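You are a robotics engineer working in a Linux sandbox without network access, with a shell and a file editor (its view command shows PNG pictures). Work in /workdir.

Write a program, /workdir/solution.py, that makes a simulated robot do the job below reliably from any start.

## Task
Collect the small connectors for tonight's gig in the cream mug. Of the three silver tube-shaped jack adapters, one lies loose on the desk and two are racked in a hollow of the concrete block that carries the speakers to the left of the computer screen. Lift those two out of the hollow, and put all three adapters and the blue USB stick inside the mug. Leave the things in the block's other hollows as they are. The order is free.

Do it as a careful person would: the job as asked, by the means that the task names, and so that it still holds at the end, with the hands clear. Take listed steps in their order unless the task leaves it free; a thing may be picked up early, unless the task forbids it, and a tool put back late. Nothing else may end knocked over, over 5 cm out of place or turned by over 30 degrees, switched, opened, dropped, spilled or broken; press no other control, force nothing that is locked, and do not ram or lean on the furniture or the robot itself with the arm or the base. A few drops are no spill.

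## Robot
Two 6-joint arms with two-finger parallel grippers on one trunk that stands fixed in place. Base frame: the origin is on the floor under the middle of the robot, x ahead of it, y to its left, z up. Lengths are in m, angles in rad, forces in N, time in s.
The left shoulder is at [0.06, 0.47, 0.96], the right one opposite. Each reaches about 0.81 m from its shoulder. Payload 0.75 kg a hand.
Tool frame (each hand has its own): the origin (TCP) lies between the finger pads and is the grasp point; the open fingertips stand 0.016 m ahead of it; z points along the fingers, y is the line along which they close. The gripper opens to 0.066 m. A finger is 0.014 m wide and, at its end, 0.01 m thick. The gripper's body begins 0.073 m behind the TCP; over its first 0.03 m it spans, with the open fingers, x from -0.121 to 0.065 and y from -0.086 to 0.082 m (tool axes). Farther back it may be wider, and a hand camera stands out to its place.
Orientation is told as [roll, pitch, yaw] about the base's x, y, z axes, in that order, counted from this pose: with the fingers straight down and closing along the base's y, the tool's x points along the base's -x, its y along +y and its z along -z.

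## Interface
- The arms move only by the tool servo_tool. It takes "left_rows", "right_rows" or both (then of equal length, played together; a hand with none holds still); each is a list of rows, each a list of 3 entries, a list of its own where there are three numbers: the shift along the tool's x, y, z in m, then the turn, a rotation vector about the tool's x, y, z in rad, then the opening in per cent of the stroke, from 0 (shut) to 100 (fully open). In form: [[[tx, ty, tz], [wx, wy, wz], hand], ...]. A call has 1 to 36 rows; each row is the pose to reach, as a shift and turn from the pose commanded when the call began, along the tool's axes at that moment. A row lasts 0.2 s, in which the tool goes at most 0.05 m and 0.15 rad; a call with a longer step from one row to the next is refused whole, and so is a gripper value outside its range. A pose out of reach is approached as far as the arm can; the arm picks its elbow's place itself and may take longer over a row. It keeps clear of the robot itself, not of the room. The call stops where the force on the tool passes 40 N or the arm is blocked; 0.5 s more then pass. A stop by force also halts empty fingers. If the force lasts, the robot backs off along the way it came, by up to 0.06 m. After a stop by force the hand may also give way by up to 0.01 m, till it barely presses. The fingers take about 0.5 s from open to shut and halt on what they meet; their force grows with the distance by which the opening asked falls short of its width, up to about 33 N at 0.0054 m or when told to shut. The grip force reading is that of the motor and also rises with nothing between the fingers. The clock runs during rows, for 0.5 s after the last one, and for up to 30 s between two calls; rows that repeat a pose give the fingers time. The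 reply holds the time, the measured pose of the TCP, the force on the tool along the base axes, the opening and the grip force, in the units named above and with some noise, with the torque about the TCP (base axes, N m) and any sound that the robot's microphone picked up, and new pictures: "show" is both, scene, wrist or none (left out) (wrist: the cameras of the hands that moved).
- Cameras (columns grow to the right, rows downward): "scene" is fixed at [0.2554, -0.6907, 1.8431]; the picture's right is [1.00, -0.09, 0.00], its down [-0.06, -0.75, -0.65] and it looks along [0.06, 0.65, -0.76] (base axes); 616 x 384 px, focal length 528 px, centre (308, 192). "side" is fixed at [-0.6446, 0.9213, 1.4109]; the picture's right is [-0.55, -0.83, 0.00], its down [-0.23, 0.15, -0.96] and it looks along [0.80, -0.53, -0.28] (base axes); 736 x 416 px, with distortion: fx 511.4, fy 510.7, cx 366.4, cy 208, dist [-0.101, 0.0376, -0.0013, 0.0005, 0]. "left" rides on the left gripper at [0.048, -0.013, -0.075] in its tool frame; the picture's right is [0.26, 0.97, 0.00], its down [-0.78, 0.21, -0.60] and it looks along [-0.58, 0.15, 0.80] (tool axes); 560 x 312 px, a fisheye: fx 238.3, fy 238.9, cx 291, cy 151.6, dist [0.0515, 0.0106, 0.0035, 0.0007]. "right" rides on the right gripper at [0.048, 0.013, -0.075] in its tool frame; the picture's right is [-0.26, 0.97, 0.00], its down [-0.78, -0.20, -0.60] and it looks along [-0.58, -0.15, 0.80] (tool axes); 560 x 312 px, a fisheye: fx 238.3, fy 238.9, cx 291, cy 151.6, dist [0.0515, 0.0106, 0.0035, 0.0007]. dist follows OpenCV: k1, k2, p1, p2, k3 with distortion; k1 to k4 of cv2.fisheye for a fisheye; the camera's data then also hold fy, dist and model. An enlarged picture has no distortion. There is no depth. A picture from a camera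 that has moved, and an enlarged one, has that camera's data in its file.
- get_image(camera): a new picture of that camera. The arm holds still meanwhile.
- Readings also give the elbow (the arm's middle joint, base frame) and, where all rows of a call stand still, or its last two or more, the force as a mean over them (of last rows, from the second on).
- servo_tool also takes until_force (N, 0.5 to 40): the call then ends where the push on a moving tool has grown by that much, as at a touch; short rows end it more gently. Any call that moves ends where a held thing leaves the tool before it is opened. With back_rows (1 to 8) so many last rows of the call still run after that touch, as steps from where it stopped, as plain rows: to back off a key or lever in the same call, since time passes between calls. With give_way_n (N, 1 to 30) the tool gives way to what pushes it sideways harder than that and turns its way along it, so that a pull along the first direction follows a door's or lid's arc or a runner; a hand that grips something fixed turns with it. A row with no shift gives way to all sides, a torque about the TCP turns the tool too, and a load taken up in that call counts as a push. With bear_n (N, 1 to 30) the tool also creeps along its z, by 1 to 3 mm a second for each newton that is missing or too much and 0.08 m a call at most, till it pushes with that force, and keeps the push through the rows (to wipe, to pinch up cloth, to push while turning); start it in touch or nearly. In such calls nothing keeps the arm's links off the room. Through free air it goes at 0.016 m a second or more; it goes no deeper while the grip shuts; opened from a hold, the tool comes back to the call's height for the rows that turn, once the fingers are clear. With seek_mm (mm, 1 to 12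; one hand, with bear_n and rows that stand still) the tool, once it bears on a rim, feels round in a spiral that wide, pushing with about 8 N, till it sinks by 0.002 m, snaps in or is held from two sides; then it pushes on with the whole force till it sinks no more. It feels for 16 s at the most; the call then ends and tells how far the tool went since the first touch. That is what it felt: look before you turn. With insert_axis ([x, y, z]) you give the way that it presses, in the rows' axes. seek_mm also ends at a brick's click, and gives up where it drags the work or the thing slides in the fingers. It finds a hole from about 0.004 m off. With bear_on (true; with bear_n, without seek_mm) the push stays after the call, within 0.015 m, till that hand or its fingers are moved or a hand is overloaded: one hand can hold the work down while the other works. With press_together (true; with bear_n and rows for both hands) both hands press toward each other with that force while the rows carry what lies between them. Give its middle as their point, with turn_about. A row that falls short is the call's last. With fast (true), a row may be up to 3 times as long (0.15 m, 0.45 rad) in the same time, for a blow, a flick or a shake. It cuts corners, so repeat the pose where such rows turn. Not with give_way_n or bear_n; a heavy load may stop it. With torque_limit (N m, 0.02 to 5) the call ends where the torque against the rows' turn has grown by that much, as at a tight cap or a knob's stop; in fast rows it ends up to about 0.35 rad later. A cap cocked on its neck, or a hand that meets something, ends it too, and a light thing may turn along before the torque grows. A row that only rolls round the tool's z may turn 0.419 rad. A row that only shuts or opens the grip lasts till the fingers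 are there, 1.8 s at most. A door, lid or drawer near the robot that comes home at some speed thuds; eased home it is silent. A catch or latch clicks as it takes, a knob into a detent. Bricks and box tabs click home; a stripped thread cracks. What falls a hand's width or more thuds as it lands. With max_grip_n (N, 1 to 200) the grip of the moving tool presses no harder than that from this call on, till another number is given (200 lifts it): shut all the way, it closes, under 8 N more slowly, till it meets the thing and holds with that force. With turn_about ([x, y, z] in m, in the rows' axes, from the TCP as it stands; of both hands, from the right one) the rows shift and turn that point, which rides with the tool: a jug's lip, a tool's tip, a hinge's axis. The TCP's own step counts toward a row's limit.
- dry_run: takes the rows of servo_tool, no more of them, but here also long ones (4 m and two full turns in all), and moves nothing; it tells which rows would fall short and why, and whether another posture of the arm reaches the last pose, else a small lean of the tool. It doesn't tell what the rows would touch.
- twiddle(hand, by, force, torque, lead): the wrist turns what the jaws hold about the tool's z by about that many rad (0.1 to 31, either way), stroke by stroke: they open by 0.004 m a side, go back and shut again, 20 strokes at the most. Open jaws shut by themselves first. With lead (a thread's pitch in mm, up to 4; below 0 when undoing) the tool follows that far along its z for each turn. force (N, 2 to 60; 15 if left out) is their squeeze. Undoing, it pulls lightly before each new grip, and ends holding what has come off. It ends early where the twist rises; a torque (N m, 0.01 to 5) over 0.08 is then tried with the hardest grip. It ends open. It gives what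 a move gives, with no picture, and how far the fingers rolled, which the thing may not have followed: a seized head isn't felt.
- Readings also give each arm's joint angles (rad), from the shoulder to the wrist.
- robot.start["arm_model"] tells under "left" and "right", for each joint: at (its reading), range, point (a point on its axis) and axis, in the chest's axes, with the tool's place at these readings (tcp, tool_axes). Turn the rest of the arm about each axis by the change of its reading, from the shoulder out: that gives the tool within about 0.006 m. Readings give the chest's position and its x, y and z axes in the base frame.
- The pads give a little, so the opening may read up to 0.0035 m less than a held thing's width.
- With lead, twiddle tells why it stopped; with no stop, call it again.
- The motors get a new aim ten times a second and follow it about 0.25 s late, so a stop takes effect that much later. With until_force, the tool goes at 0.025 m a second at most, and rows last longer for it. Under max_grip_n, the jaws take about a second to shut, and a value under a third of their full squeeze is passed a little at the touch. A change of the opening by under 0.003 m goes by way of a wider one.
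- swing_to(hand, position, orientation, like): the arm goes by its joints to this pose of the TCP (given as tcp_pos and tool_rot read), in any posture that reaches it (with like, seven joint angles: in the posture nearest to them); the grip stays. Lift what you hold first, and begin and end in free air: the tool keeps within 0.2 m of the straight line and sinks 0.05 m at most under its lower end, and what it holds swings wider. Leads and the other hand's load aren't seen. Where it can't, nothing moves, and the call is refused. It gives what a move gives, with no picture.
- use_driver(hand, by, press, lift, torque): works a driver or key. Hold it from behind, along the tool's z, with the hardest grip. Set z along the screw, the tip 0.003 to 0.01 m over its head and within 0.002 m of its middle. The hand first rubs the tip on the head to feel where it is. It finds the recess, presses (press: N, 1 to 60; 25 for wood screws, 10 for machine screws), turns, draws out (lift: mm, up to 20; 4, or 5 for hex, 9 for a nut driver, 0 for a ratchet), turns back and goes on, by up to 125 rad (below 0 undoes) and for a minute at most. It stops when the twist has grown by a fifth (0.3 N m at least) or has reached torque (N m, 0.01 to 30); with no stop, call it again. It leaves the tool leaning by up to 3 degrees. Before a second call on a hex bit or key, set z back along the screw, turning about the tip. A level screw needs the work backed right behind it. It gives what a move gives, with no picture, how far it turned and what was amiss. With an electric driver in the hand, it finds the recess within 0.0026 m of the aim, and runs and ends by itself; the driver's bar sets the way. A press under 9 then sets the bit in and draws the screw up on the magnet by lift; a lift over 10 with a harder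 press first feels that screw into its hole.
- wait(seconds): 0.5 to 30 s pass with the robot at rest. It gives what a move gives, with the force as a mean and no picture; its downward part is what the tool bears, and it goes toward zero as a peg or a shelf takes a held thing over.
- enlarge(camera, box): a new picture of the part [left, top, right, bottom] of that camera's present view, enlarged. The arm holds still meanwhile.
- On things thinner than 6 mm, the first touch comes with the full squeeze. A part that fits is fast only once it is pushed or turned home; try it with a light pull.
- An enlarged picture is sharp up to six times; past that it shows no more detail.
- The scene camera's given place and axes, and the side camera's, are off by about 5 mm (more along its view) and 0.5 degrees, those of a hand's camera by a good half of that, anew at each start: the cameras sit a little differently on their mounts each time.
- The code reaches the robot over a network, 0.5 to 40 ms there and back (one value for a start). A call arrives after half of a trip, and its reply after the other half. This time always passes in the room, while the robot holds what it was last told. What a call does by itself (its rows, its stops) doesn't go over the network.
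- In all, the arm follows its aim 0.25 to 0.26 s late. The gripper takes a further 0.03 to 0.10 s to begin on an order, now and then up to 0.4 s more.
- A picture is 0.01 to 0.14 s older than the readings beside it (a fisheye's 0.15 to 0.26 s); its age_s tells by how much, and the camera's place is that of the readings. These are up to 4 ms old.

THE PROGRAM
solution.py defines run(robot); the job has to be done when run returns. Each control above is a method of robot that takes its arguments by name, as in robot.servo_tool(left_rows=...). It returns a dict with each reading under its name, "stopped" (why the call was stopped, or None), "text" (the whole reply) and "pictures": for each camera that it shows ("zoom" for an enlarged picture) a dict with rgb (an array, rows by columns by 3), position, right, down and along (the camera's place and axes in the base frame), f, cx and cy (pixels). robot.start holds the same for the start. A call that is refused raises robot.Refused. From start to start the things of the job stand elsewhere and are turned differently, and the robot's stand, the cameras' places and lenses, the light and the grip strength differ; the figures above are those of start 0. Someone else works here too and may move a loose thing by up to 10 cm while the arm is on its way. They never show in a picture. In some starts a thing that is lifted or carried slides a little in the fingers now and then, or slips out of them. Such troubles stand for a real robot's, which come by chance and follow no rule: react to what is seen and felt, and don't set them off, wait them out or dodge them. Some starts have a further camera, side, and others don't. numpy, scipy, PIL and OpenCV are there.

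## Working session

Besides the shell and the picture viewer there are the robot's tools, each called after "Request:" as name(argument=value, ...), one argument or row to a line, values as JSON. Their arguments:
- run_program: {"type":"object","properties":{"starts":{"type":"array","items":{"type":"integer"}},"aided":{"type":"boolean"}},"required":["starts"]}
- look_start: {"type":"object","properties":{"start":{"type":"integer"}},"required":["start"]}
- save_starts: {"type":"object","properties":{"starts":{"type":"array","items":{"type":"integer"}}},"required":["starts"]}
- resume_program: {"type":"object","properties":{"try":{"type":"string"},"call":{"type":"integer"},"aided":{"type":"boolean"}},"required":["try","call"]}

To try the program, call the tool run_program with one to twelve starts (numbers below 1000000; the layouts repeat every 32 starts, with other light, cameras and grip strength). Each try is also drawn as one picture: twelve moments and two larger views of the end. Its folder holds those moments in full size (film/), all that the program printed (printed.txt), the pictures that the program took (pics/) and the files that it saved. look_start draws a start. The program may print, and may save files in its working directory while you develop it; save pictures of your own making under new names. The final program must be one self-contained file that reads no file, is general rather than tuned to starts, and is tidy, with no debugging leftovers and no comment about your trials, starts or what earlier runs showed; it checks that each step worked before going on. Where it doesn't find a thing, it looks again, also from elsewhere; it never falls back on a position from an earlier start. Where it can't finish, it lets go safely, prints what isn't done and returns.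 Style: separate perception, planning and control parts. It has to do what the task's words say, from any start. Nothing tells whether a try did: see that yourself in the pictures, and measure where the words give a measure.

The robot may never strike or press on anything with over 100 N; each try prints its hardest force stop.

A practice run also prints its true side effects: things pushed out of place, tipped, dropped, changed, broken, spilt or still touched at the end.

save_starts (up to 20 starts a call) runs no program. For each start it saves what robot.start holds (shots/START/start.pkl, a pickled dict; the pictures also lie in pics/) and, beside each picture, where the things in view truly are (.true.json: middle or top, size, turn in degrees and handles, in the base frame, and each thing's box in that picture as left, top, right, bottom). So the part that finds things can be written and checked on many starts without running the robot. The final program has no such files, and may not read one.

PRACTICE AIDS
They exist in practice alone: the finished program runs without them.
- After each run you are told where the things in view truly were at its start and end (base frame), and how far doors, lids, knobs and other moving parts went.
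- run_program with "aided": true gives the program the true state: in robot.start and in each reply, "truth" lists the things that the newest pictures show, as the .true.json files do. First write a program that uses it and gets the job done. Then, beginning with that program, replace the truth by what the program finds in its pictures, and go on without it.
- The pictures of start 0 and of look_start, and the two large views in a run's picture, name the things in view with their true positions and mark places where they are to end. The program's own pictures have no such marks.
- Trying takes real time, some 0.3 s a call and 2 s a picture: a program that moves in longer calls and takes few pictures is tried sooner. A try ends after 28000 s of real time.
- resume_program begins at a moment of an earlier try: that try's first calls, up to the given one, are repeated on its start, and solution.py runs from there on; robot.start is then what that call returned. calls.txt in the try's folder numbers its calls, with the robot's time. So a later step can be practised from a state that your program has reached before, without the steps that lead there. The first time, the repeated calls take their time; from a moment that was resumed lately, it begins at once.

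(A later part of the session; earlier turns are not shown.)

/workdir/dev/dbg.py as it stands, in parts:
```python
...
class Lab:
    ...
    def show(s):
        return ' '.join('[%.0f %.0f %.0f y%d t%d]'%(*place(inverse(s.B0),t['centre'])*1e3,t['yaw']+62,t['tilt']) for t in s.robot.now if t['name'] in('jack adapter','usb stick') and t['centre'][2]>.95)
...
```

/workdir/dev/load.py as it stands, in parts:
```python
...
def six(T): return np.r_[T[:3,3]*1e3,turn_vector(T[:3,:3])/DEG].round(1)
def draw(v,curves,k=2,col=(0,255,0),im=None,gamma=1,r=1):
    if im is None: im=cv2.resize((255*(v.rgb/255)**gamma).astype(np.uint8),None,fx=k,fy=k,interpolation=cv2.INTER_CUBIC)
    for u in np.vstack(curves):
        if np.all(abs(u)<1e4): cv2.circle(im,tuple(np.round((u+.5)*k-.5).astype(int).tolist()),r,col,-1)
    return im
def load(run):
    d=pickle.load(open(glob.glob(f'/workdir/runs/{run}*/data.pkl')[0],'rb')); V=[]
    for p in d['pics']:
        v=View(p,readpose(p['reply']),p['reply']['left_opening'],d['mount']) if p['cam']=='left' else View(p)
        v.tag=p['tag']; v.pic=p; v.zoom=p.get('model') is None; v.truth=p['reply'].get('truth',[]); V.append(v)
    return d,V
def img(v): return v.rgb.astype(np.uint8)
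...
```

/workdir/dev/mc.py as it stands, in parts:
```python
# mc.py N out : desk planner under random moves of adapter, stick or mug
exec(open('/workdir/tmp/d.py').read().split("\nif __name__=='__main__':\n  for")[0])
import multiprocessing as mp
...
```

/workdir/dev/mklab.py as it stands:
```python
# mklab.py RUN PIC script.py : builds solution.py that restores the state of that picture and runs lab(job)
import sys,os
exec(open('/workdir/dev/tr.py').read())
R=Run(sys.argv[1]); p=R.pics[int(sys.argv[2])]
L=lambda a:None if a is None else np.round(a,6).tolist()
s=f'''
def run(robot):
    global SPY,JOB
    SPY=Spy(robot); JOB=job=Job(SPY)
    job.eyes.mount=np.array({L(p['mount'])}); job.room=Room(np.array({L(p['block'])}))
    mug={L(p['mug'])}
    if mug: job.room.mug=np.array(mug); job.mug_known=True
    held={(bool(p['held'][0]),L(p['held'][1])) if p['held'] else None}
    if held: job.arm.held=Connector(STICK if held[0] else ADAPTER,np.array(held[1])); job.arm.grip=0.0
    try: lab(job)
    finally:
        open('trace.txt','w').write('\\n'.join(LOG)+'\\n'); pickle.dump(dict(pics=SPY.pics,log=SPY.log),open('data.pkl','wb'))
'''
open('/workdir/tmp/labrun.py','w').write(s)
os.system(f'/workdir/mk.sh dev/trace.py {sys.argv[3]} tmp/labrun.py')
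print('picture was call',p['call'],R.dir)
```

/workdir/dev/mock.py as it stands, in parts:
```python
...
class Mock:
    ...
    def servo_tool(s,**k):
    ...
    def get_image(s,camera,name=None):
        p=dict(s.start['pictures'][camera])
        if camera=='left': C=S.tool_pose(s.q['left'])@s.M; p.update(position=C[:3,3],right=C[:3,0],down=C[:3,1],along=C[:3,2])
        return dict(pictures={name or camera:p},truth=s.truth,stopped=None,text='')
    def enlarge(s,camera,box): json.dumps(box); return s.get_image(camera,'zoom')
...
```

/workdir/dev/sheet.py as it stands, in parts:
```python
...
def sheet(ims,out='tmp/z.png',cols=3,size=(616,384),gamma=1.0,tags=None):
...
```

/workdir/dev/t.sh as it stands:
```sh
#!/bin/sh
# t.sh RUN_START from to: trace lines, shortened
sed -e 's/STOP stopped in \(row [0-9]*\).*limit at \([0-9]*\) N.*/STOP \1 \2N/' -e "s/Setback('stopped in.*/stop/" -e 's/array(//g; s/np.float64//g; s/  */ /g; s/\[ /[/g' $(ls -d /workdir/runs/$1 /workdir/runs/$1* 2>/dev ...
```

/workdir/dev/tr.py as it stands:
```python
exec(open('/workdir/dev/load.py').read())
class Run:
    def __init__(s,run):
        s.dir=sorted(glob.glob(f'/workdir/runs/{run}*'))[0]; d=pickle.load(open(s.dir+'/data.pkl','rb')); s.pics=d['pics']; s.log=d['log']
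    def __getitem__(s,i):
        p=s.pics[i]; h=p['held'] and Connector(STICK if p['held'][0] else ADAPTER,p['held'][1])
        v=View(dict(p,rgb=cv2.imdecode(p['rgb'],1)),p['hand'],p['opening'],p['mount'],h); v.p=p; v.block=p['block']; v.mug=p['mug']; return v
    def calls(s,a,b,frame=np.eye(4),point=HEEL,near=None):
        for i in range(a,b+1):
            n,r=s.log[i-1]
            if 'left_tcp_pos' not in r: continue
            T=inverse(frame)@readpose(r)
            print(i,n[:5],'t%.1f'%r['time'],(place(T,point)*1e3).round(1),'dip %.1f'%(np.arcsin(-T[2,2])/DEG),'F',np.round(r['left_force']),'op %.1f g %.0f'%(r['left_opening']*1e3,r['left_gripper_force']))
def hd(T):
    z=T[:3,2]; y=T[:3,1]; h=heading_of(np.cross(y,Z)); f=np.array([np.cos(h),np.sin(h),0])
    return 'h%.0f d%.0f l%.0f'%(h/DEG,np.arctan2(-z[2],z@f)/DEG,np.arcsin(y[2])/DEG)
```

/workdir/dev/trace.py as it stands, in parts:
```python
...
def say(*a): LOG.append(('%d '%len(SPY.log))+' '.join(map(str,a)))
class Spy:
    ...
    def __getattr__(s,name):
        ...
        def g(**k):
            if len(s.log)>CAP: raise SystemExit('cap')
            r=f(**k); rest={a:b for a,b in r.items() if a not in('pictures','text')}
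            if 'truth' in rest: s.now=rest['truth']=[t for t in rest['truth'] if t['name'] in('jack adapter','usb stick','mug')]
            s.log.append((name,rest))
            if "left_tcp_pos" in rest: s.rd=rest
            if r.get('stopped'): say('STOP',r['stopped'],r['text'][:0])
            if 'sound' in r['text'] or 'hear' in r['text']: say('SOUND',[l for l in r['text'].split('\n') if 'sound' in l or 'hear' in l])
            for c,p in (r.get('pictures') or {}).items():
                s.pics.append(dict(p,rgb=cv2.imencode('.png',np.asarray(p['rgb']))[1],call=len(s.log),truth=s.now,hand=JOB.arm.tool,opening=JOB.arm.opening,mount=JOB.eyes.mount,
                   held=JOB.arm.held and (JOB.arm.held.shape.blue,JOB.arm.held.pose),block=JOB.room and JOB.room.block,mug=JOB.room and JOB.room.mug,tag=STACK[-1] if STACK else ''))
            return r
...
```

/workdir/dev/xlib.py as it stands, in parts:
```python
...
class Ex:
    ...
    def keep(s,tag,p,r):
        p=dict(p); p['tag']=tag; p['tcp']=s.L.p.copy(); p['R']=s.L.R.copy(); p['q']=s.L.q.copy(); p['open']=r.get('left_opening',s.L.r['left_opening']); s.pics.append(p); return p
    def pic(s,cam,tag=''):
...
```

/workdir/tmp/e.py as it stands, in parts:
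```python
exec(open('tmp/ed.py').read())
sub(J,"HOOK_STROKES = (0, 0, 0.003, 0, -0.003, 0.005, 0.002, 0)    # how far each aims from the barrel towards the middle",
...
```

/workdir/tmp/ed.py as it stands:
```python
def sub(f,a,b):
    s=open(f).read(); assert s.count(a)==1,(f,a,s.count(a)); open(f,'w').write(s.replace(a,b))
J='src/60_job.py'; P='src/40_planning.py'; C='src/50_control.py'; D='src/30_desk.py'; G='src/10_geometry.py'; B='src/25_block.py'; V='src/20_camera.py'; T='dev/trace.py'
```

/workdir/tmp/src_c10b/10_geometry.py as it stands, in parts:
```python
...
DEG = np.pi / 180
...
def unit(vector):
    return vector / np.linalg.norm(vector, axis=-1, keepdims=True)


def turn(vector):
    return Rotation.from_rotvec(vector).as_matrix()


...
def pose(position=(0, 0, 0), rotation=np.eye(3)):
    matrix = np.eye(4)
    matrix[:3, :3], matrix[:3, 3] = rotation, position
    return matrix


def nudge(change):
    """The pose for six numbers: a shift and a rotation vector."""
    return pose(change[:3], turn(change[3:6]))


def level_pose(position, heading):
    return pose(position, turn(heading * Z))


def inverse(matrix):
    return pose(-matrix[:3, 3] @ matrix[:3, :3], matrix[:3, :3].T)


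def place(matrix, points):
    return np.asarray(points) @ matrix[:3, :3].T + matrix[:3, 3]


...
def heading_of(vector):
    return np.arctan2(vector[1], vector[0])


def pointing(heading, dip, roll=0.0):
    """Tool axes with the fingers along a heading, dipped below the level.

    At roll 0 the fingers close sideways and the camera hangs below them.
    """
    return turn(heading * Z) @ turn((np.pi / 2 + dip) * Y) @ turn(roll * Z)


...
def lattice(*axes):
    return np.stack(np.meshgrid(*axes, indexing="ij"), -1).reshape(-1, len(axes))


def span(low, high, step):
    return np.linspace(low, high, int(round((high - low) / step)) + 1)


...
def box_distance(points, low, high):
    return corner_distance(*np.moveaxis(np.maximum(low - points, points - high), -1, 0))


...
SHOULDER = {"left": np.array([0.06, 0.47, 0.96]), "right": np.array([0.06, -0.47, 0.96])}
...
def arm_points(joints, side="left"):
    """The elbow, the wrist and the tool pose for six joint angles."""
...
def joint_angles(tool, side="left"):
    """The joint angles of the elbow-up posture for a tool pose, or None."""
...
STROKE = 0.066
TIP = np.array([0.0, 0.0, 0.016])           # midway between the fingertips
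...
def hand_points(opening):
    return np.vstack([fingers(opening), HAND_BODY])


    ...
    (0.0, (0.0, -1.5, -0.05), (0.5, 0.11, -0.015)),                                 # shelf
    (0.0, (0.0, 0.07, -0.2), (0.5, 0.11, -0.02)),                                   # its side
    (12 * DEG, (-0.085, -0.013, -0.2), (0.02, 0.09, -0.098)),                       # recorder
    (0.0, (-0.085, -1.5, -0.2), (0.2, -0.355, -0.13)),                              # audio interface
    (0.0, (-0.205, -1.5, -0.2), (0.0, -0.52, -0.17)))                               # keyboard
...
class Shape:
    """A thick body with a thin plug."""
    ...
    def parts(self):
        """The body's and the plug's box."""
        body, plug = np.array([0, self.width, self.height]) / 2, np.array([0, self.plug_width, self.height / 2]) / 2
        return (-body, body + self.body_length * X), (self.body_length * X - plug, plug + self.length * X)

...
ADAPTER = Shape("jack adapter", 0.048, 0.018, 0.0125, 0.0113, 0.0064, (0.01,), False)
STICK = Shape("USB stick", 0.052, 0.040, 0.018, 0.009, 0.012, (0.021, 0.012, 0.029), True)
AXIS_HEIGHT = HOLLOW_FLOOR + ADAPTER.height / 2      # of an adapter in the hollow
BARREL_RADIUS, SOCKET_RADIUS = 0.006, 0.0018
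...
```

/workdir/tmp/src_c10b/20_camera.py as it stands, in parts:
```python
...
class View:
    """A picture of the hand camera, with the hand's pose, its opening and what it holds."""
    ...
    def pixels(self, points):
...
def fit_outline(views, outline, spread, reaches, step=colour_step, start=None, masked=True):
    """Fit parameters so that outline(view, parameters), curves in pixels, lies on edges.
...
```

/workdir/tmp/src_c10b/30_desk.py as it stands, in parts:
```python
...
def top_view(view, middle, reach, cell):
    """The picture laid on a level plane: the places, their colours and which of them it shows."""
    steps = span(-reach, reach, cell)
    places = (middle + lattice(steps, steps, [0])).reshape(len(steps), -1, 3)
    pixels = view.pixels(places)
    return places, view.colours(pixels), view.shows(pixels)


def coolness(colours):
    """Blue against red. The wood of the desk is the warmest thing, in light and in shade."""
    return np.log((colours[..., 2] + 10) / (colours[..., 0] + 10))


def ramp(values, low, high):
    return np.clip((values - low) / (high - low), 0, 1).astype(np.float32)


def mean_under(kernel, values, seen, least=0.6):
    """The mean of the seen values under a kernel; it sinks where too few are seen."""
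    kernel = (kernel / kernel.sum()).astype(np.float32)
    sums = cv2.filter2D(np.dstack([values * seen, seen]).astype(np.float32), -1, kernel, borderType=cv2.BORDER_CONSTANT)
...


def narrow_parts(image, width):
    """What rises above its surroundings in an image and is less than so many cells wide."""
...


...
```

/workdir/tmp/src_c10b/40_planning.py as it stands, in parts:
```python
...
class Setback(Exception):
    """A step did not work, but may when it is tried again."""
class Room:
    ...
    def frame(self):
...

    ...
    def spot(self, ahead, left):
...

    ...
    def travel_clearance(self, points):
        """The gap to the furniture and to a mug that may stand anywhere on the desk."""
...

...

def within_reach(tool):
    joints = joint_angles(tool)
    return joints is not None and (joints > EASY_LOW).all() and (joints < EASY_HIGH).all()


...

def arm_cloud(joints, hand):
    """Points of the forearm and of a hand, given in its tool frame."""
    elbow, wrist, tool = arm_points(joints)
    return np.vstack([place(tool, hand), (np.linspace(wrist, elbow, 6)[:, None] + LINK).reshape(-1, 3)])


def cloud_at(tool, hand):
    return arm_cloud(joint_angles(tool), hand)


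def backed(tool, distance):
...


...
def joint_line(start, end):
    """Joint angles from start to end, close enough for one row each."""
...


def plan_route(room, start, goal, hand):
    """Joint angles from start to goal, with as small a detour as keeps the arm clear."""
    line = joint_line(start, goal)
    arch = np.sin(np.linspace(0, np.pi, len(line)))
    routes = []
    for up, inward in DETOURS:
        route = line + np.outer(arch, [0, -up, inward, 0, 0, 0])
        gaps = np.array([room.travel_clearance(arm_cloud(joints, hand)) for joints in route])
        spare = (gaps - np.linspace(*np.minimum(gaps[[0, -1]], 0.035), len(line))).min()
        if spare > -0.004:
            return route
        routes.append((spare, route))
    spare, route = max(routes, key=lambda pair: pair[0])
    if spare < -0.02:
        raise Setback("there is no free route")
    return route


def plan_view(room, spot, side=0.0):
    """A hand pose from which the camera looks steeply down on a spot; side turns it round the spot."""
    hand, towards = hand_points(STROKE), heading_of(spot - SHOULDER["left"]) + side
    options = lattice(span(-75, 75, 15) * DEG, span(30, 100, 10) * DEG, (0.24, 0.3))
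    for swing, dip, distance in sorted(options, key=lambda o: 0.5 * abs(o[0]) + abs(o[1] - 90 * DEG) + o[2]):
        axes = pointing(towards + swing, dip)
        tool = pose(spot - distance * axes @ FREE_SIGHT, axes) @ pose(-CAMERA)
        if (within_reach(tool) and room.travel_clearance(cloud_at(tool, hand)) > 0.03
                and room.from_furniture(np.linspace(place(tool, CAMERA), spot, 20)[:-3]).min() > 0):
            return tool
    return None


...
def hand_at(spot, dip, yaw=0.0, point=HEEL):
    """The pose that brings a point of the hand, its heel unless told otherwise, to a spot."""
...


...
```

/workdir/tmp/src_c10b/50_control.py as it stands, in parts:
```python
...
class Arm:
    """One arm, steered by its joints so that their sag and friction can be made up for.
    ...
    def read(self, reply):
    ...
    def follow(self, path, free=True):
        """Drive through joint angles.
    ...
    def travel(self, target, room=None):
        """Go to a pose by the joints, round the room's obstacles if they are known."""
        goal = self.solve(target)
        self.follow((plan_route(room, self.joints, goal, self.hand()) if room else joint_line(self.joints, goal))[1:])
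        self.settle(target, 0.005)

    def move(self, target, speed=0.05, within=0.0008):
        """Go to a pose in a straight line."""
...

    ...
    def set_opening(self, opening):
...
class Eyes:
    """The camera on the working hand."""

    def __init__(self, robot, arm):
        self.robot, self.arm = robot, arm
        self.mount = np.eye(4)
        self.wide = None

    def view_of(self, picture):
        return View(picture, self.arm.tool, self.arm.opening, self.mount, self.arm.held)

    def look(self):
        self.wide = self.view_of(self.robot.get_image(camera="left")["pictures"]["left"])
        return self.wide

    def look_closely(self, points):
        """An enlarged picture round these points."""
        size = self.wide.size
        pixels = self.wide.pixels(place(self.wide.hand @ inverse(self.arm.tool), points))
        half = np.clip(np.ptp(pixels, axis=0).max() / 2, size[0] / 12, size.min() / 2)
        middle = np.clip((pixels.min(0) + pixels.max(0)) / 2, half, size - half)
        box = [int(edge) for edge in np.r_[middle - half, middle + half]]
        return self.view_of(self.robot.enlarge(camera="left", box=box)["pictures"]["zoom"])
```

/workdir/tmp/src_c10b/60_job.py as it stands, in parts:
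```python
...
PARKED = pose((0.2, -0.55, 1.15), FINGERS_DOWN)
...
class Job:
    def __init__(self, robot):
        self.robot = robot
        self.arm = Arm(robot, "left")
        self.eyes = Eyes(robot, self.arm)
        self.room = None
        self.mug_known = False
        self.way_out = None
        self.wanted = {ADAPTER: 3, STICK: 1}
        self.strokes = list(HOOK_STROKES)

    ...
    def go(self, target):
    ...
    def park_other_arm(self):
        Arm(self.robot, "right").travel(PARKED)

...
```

```bash
cd /workdir; cat > tmp/e1.py <<'E'
exec(open('tmp/ed.py').read())
import re
# neutral name for anything that lies or is held
for f in (G,V,B,D,P,C,J,T,'dev/tr.py','dev/mklab.py','tmp/d.py','dev/mc.py'):
    s=open(f).read(); open(f,'w').write(re.sub(r'\bConnector\b','Item',s))
sub(G,'''AXIS_HEIGHT = HOLLOW''','''SHIM = Shape("wooden shim", 0.13, 0.13, 0.018, 0.003, 0.0, (), False)
AXIS_HEIGHT = HOLLOW''')
sub(G,'''    (0.0, (0.0, 0.07, -0.2), (0.5, 0.11, -0.02)),                                   # its side
''','''    (0.0, (0.0, 0.07, -0.2), (0.5, 0.11, -0.02)),                                   # its side
    (0.0, (0.19, -1.5, -0.05), (0.5, -0.2, 0.8)),                                   # screen
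''')
sub(P,'''def within_reach(tool):
    joints = joint_angles(tool)
''','''def within_reach(tool, side="left"):
    joints = joint_angles(tool, side)
''')
sub(P,'''def arm_cloud(joints, hand):
    """Points of the forearm and of a hand, given in its tool frame."""
    elbow, wrist, tool = arm_points(joints)
''','''def arm_cloud(joints, hand, side="left"):
    """Points of the forearm and of a hand, given in its tool frame."""
    elbow, wrist, tool = arm_points(joints, side)
''')
sub(P,'''def cloud_at(tool, hand):
    return arm_cloud(joint_angles(tool), hand)
''','''def cloud_at(tool, hand, side="left"):
    return arm_cloud(joint_angles(tool, side), hand, side)
''')
sub(P,'def plan_route(room, start, goal, hand):','def plan_route(room, start, goal, hand, side="left"):')
sub(P,'room.travel_clearance(arm_cloud(joints, hand))','room.travel_clearance(arm_cloud(joints, hand, side))')
sub(P,'''def plan_view(room, spot, side=0.0):
    """A hand pose from which the camera looks steeply down on a spot; side turns it round the spot."""
    hand, towards = hand_points(STROKE), heading_of(spot - SHOULDER["left"]) + side
''','''def plan_view(room, spot, round_by=0.0, side="left"):
    """A hand pose from which the camera looks steeply down on a spot; round_by turns it round the spot."""
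    hand, towards = hand_points(STROKE), heading_of(spot - SHOULDER[side]) + round_by
''')
sub(P,'if (within_reach(tool) and room.travel_clearance(cloud_at(tool, hand)) > 0.03','if (within_reach(tool, side) and room.travel_clearance(cloud_at(tool, hand, side)) > 0.03')
sub(C,'''        self.follow((plan_route(room, self.joints, goal, self.hand()) if room else joint_line(self.joints, goal))[1:])
''','''        route = plan_route(room, self.joints, goal, self.hand(), self.side) if room else joint_line(self.joints, goal)
        self.follow(route[1:])
''')
sub(C,'"""The camera on the working hand."""','"""The camera on an arm\'s hand."""')
sub(C,'self.robot.get_image(camera="left")["pictures"]["left"]','self.robot.get_image(camera=self.arm.side)["pictures"][self.arm.side]')
sub(C,'self.robot.enlarge(camera="left", box=box)','self.robot.enlarge(camera=self.arm.side, box=box)')
E
python3 tmp/e1.py
cat > src/35_shim.py <<'E'


# --- the wooden shim (frame: like a connector's) ------------------------------

def shim_edges(camera):
    """The silhouette of the shim, whose ends are round, for a camera in its frame."""
    radius = SHIM.width / 2
    angle = span(-np.pi / 2, np.pi / 2, np.pi / 10)
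    outward = np.vstack([np.tile(-Y, (20, 1)), np.column_stack([np.cos(angle), np.sin(angle), 0 * angle])])
    along = np.r_[np.linspace(radius, SHIM.length - radius, 21)[:-1], np.full(len(angle), SHIM.length - radius)]
    outward, along = np.vstack([outward, -outward]), np.r_[along, SHIM.length - along]
    points = np.outer(along, X) + radius * outward
    facing = np.tanh(20 * (unit(camera - points) * outward).sum(1))
    return points - np.outer(facing * np.sign(camera[2]) * SHIM.height / 2, Z)


def fit_shim(views, guess, spread):
    """The shim's pose from its outline, and the merit of the fit. spread counts in its own axes."""
    edges = shim_edges(place(inverse(guess), views[0].camera[:3, 3]))
    middle = pose(SHIM.length / 2 * X)

    def moved(change):
        return guess @ middle @ nudge(change) @ inverse(middle)

    change, merit = fit_outline(views, lambda view, change: [view.pixels(place(moved(change), edges))],
                                spread, (0.025, 0.02, 0.014, 0.01, 0.007, 0.005))
    return moved(change), merit


def find_lying_shim(view, around, reach):
    """The shim within reach of a point of the shelf, pointing away from the right shoulder; and the merit."""
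    cell, margin = 0.002, 0.076
    places, colours, seen = top_view(view, around, reach + margin, cell)
    pale = ramp(narrow_parts(np.log(colours[..., 1] + 10), 0.03 / cell), 0.05, 0.3) * (coolness(colours) < -0.3)
    steps = span(-margin, margin, cell)
    spots = lattice(steps, steps, [0]).reshape(len(steps), -1, 3)
    headings = heading_of(around - SHOULDER["right"]) + span(-90, 86, 4) * DEG
    merits = []
    for heading in headings:
        outside = box_distance(spots @ turn(heading * Z) + SHIM.length / 2 * X, *SHIM.parts()[0])
        merits.append(mean_under(outside < 0, pale, seen, 0.8) - mean_under(abs(outside - 0.007) < 0.004, pale, seen))
    which, *best = np.unravel_index(np.argmax(merits), np.shape(merits))
    guess = level_pose(places[tuple(best)], headings[which]) @ pose(-SHIM.length / 2 * X)
    return fit_shim([view], guess, [0.02] * 3 + [0.02, 0.03, 0.1])
E
cat > tmp/s.py <<'E'
exec(open('dev/load.py').read())
ims=[]
for k,(p,h,d) in zip((4,6,10),(((0.52,-0.26,1.10),20,70),((0.55,-0.12,1.08),35,65),((0.53,-0.4,1.08),0,70))):
    j=json.load(open(f'runs/047_start0/pics/{k:03d}_right.json')); j['rgb']=cv2.imread(f'runs/047_start0/pics/{k:03d}_right.png')[:,:,::-1]
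    v=View(j,pose(p,pointing(h*DEG,d*DEG)),.066); t=time.time()
    S,m=find_lying_shim(v,np.array([.66,-.2,.973]),.12); print(six(S),place(S,.065*X),m,time.time()-t)
    u=v.pixels(place(S,shim_edges(place(inverse(S),v.camera[:3,3])))); im=draw(v,[u],4); c=(u.mean(0)*4).astype(int)
    ims.append(im[max(c[1]-130,0):c[1]+130,max(c[0]-300,0):c[0]+300])
sheet(ims,size=(600,260))
E
python3 tmp/s.py
```

```text
[ 655.9 -282.4  966.     0.2    0.2   83.4] [ 0.6633 -0.2178  0.9659] 0.967741935483871 0.7170286178588867
[ 659.6 -287.2  976.1    0.     0.3   82. ] [ 0.6686 -0.2228  0.9758] 0.8709677419354839 0.6230258941650391
[ 639.2 -277.   954.4    0.4    0.2   84.9] [ 0.645  -0.2123  0.9545] 0.6812756340875621 0.6232600212097168
```

View /workdir/tmp/z.png

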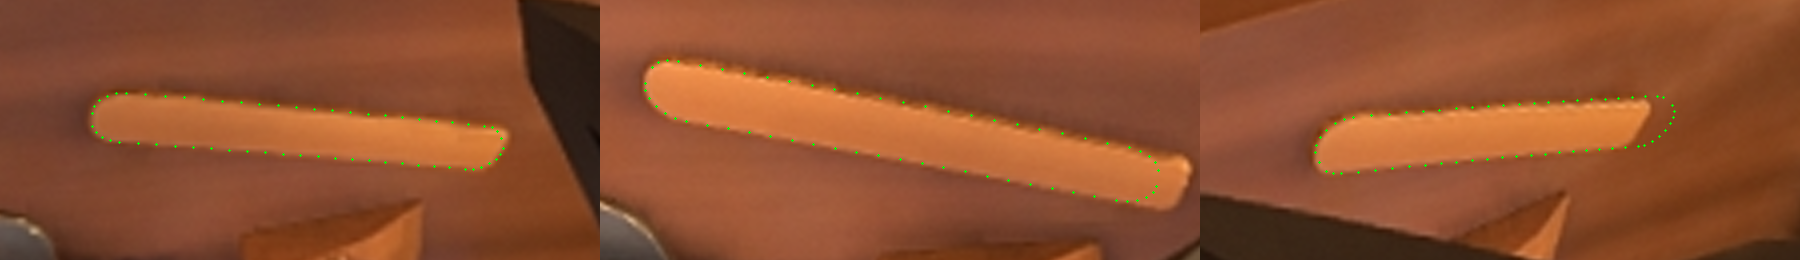

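```bash
cd /workdir; dev/t.sh 045_start226 24 60 210; python3 dev/events.py 045_start226 | cut -c1-300; python3 - <<'E'
exec(open('/workdir/dev/tr.py').read())
R=Run('045_start226'); print([(i,p['call'],p['tag'][:6]) for i,p in enumerate(R.pics[:30])])
E
dev/t.sh 045_start226 60 400 120 | grep -n "fetch_racked\|deliver\|look_into" | head
```

```text
32 find_barrel_faces p12 0.68[1.2 19.9 5.7] 0.59[7.2 -19.6 6.5] 0.28[99.3 -5.7 7.1] j[642 333 1000] y-58 t90 m[426 73 847] y24 t0 j[664 300 1000] y-60 t90 j[474 180 806] y-90 t90 u[546 120 804] y-90 t90 2.9s
32 plan_barrel_grasp p12 h0 d18 l0 heel [19.2 -18.6 3.8] op 20 gap 2.8 0.5s
32 plan_barrel_grasp p12 h0 d18 l0 heel [13.2 18.9 3.8] op 20 gap 2.6 0.6s
32 plan_barrel_grasp p12 h0 d18 l0 heel [19.2 -18.6 3.8] op 20 gap 2.8 0.6s
32 take_barrel
39 steer p13 heel [-11.9 -15.1 12.4] miss [0.1 0.6 0.6] F [-1. 1. -2.]
42 steer p14 heel [19.7 -18.8 13. ] miss [0.4 -0.1 1.2] F [-1. -0. -2.]
45 EXC in grip Setback('the fingers did not get the jack adapter')
48 fetch_racked
48 look_into_hollow
60 find_barrel_faces p21 0.74[82.2 -2.6 6.1] 0.73[2. 19.4 6.6] 0.26[81.2 -9.6 7. ] j[642 333 1000] y-58 t90 m[426 73 847] y24 t0 j[722 352 1000] y-56 t90 j[474 180 806] y-90 t90 u[546 120 804] y-90 t90 2.3s
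60 plan_barrel_grasp p21 h0 d18 l0 heel [14. 18.4 3.8] op 20 gap 2.8 0.5s
60 plan_barrel_grasp p21 None 0.8s
60 plan_barrel_grasp p21 h0 d18 l0 heel [14. 18.4 3.8] op 20 gap 2.8 0.5s
60 take_barrel
045_start226 in: j!ju moves: 40:j[664 300]>[58 52] 110:j[639 312]>[-7 -2] 176:j[474 180]>[ 0 24] | 45 fingers did not get the jack adapter') 176 STOP stopped in row 11 (left hand): the h 176 SOUND ['heard: thud'] 177 jack adapter has slipped out of the finge
[(0, 8, 'calibr'), (1, 9, 'calibr'), (2, 11, 'calibr'), (3, 14, 'locate'), (4, 18, ''), (5, 20, ''), (6, 22, 'look_i'), (7, 25, 'look_i'), (8, 26, 'look_i'), (9, 28, 'look_i'), (10, 29, 'look_i'), (11, 31, 'look_i'), (12, 32, 'look_i'), (13, 39, 'take_b'), (14, 42, 'take_b'), (15, 50, 'look_i'), (16, 53, 'look_i'), (17, 54, 'look_i'), (18, 56, 'look_i'), (19, 57, 'look_i'), (20, 59, 'look_i'), (21, 60, 'look_i'), (22, 65, 'take_b'), (23, 69, 'take_b'), (24, 71, 'take_b'), (25, 78, 'lay_at'), (26, 80, 'lay_at'), (27, 87, 'look_i'), (28, 88, 'look_i'), (29, 90, 'look_i')]
11:82 look_into_hollow
35:109 look_into_hollow
38:120 deliver
44:134 fetch_racked
45:134 look_into_hollow
63:175 deliver
66:177 EXC in deliver Setback('the jack adapter has slipped out of the fingers')
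67:178 deliver
81:203 deliver
117:265 deliver
```

```bash
cd /workdir; cat > tmp/e2.py <<'E'
exec(open('tmp/ed.py').read())
s=open(P).read()
s+='''

# --- the shim ----------------------------------------------------------------

SHIM_OPENING = 0.042
SHIM_HOLDS = {      # each hand's pose in the shim's frame; the right one can take it off the shelf
    "right": hand_at((0.022, 0, -SHIM.height / 2), 40 * DEG),
    "left": hand_at((SHIM.length - 0.02, 0, 0), 0, np.pi, TIP)}
SHIM_PIVOT = 0.7 * SHIM.length      # the point round which it swings when its end is pushed aside
MEETING = level_pose((0.33, -0.08, 1.05), 90 * DEG)     # the shim's pose as it changes hands


def swung(shim, angle, about=SHIM_PIVOT):
    return shim @ level_pose(about * X, angle) @ pose(-about * X)


def plan_shim_grasp(shim):
    """The least angle by which the shim must be swung round for the right hand to reach its end."""
    for angle in span(0, -55, -5) * DEG:
        if within_reach(swung(shim, angle, 0.022) @ SHIM_HOLDS["right"], "right"):
            return angle
    raise Setback("the shim is out of reach")
'''
open(P,'w').write(s)
sub(T,'''if t['name'] in('jack adapter','usb stick','mug')]
            s.log''','''if t['name'] in('jack adapter','usb stick','mug','wooden shim','leather pick pouch')]
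            s.log''')
sub(T,'CAP=480','CAP=700')
sub(T,'''hand=JOB.arm.tool,opening=JOB.arm.opening,mount=JOB.eyes.mount,
                   held=JOB.arm.held and (JOB.arm.held.shape.blue,JOB.arm.held.pose),''','''hand=E.arm.tool,opening=E.arm.opening,mount=E.mount,side=E.arm.side,
                   held=E.arm.held and (E.arm.held.shape.name,E.arm.held.pose),''')
sub(T,'''                s.pics.append(''','''                E=JOB.helper if k.get('camera')=='right' or c=='right' else JOB.eyes
                s.pics.append(''')
sub('dev/tr.py',"Item(STICK if p['held'][0] else ADAPTER,p['held'][1])","Item(SHAPES[p['held'][0]],p['held'][1])")
sub('dev/tr.py',"class Run:","SHAPES={True:STICK,False:ADAPTER,**{x.name:x for x in(STICK,ADAPTER,SHIM)}}\nclass Run:")
sub('dev/mklab.py',"held={(bool(p['held'][0]),L(p['held'][1])) if p['held'] else None}","held={(SHAPES[p['held'][0]].name,L(p['held'][1])) if p['held'] else None}")
sub('dev/mklab.py',"job.arm.held=Item(STICK if held[0] else ADAPTER,np.array(held[1]))","job.arm.held=Item([x for x in(STICK,ADAPTER,SHIM) if x.name==held[0]][0],np.array(held[1]))")
sub(J,'''        self.room = None
''','''        self.helper = Eyes(robot, Arm(robot, "right"))
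        self.room = None
''')
sub(J,'Arm(self.robot, "right").travel(PARKED)','self.helper.arm.travel(PARKED)')
E
python3 tmp/e2.py
cat > tmp/lab.py <<'E'
def peek(job):
    r=job.robot.servo_tool(right_rows=[[[0,0,0],[0,0,0],job.helper.arm.grip]],show="both")
    say('truth',[(t['name'][:6],t['centre'],t.get('yaw'),t.get('tilt')) for t in r.get('truth',[]) if t['name'][0] in'wl'],'op',job.helper.arm.opening,r['right_force'])
def lab(job):
    job.way_out=job.leave_hollow
    job.go(pose((0.3,0.25,1.08),pointing(-60*DEG,10*DEG)))
    eyes=job.helper; arm=eyes.arm; room=job.room
    spot=place(room.frame,(0.07,-0.47,-0.022))
    arm.travel(plan_view(room,spot,0,"right"),room); arm.set_opening(STROKE)
    shim,m=find_lying_shim(eyes.look(),spot,0.12); say('shim',six(shim),m)
    z=eyes.look_closely(place(shim,SHIM.points()))
    angle=plan_shim_grasp(shim); say('angle',angle/DEG)
    for d in (0.1,0.05):
        tool=swung(shim,angle,0.022)@SHIM_HOLDS["right"]
        arm.travel(backed(tool,d)) if d>.09 else arm.move(backed(tool,d))
        v=eyes.look(); s2,m=fit_shim([v],shim,[0.01]*3+[0.02,0.03,0.05]); say('shim',six(s2),m)
        eyes.look_closely(place(shim,SHIM.points()))
    peek(job)
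E
python3 dev/mklab.py 045_start226 21 tmp/lab.py
```

```text
picture was call 60 /workdir/runs/045_start226
```

Request:
resume_program(
  try="045_start226",
  call=60,
  aided=true,
)

```text
start 226: the program ran to its end; ended at 150 s after 19 calls; force stops 0; side effects: none; picture: runs/048_start226/film.png
truly, at the start (base frame, m): jack adapter middle [0.642, 0.333, 1.0], turned -58.0 degrees; mug middle [0.426, 0.073, 0.847], turned 24.0 degrees; jack adapter middle [0.664, 0.3, 1.0], turned -60.0 degrees; jack adapter middle [0.474, 0.18, 0.806], turned -90.0 degrees; usb stick middle [0.546, 0.12, 0.804], turned -90.0 degrees; piano e 2 key middle [0.392, -0.047, 0.73], turned to -0.0 degrees (shut 0.0, open 3.0); piano d 2 key middle [0.393, -0.022, 0.731], turned to -0.0 degrees (shut 0.0, open 3.0); piano f 2 key middle [0.391, -0.069, 0.73], turned to -0.0 degrees (shut 0.0, open 3.0); piano c 2 key middle [0.392, 0.002, 0.73], turned to -0.0 degrees (shut 0.0, open 3.0); piano g 2 key middle [0.392, -0.093, 0.73], turned to -0.0 degrees (shut 0.0, open 3.0); piano a 2 key middle [0.392, -0.117, 0.73], turned to -0.0 degrees (shut 0.0, open 3.0); piano b 2 key middle [0.391, -0.141, 0.73], turned to -0.0 degrees (shut 0.0, open 3.0); floor lamp switch middle [0.585, 0.98, 0.991], turned to 24.0 degrees (shut 0.0, open 24.0); interface link button middle [0.575, -0.079, 0.836], slid to -0.0 (shut 0.0, open 0.002); piano c 3 key middle [0.392, -0.163, 0.73], turned to -0.0 degrees (shut 0.0, open 3.0); interface mute button middle [0.575, -0.115, 0.836], slid to -0.0 (shut 0.0, open 0.002)
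truly, at the end (base frame, m): jack adapter middle [0.642, 0.333, 1.0], turned -58.0 degrees; mug middle [0.426, 0.073, 0.847], turned 24.0 degrees; jack adapter middle [0.722, 0.352, 1.0], turned -56.0 degrees; jack adapter middle [0.474, 0.18, 0.806], turned -90.0 degrees; usb stick middle [0.546, 0.12, 0.804], turned -90.0 degrees; wooden shim middle [0.695, -0.165, 0.973], turned -104.0 degrees; grey backup drive middle [0.775, -0.295, 0.986], turned -100.0 degrees; leather pick pouch middle [0.755, -0.152, 0.982], turned -172.0 degrees; controller trim a knob middle [0.594, -0.287, 0.869], turned to 135.0 degrees (shut 0.0, open 270.0); interface output button middle [0.641, -0.195, 0.85], slid to -0.0 (shut 0.0, open 0.002); controller trim b knob middle [0.593, -0.311, 0.869], turned to 150.0 degrees (shut 0.0, open 270.0); interface input button middle [0.641, -0.169, 0.85], slid to -0.0 (shut 0.0, open 0.002); controller phones knob middle [0.6, -0.369, 0.875], turned to 0.0 degrees (shut 0.0, open 270.0); interface level dial middle [0.588, -0.181, 0.846], turned to 130.0 degrees (shut 0.0, open 270.0); black signal lead middle [0.799, -0.252, 0.852]; interface pad button middle [0.635, -0.116, 0.848], slid to -0.0 (shut 0.0, open 0.002)
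truly, parts that move: piano e 2 key turns from 0 (shut) to 3 (open) degrees: -0 at the start, -0 to -0 on the way, -0 at the end; piano d 2 key turns from 0 (shut) to 3 (open) degrees: -0 at the start, -0 to -0 on the way, -0 at the end; piano f 2 key turns from 0 (shut) to 3 (open) degrees: -0 at the start, -0 to -0 on the way, -0 at the end; piano c 2 key turns from 0 (shut) to 3 (open) degrees: -0 at the start, -0 to -0 on the way, -0 at the end; piano g 2 key turns from 0 (shut) to 3 (open) degrees: -0 at the start, -0 to -0 on the way, -0 at the end; piano a 2 key turns from 0 (shut) to 3 (open) degrees: -0 at the start, -0 to -0 on the way, -0 at the end; piano b 2 key turns from 0 (shut) to 3 (open) degrees: -0 at the start, -0 to -0 on the way, -0 at the end; floor lamp switch turns from 0 (shut) to 24 (open) degrees: 24 at the start, 24 to 24 on the way, 24 at the end
```

```bash
cd /workdir; dev/t.sh 048 0 999 200; cat > dev/show.py <<'E'
# show.py RUN "list" [cols w h]: pictures of a run, upright
exec(open('/workdir/dev/tr.py').read())
R=Run(sys.argv[1]); ix=eval(sys.argv[2]) if len(sys.argv)>2 else range(len(R.pics)); a=list(map(int,sys.argv[3:]))+[3,500,300][len(sys.argv[3:]):]
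sheet([img(R[i])[::-1,::-1].copy() for i in ix],cols=a[0],size=tuple(a[1:]),tags=list(ix))
E
python3 dev/show.py 048 "range(7)" 4 450 320
```

```text
8 shim [698.4 -229.6 959.6 0.7 0.1 82.8] 0.9514722128308588
9 angle -29.999999999999996
11 shim [701. -228.6 961.4 0.8 -0. 82.1] 0.4355950362013993
17 shim [700. -229.9 958.6 0.4 0.4 83.5] 0.11670036564695663
19 truth [('wooden', [0.695, -0.165, 0.973], -104.0, 0), ('leathe', [0.755, -0.152, 0.982], -172.0, 0)] op 0.066 [7.8, 2.1, 0.7]
```

View /workdir/tmp/z.png

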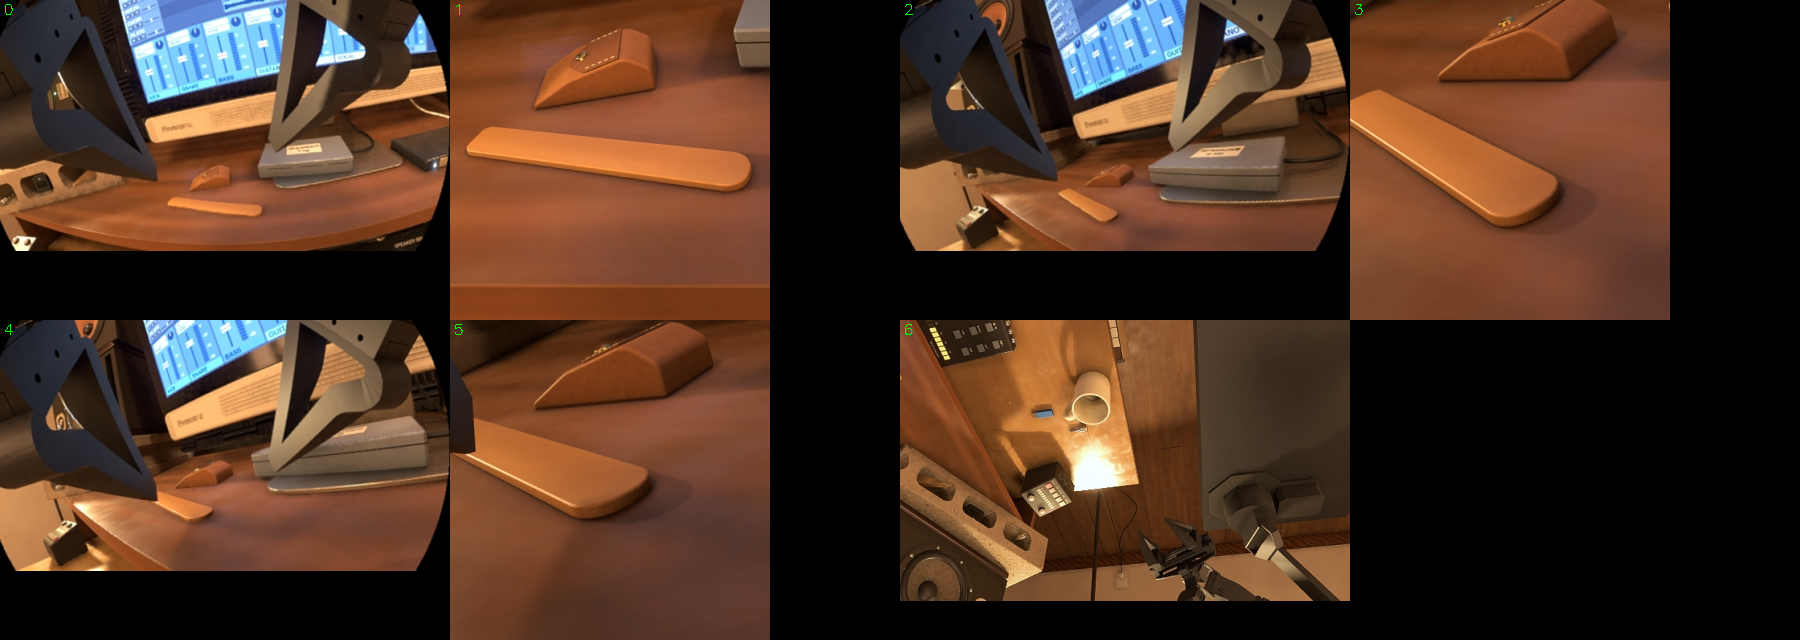

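```bash
cd /workdir; cat > tmp/s.py <<'E'
exec(open('/workdir/dev/tr.py').read())
R=Run('048'); ims=[]
v=R[1]; S=nudge(np.r_[.6984,-.2296,.9596,np.array([.7,.1,82.8])*DEG])
for i in (1,3):
    v=R[i]
    g=lattice(span(-.02,.02,.0001),span(-.015,.145,.0001),[.0015]).reshape(401,-1,3)[...,[1,0,2]]
    im=v.colours(v.pixels(place(S,g))).astype(np.uint8).copy()
    for x in range(0,140,10): cv2.line(im,(150+x*10,0),(150+x*10,30),(0,255,0),1)
    for y in (-9,0,9): cv2.line(im,(0,200+y*10),(60,200+y*10),(0,255,0),1)
    ims.append(im[30*0:])
ims.append(cv2.resize(img(R[1])[::-1,::-1].copy(),None,fx=1601/R[1].size[0],fy=1601/R[1].size[0],interpolation=cv2.INTER_CUBIC)[580:1000])
cv2.imwrite('tmp/z.png',np.vstack(ims)[:,:,::-1])
E
python3 tmp/s.py
```

```text
(no output)
```

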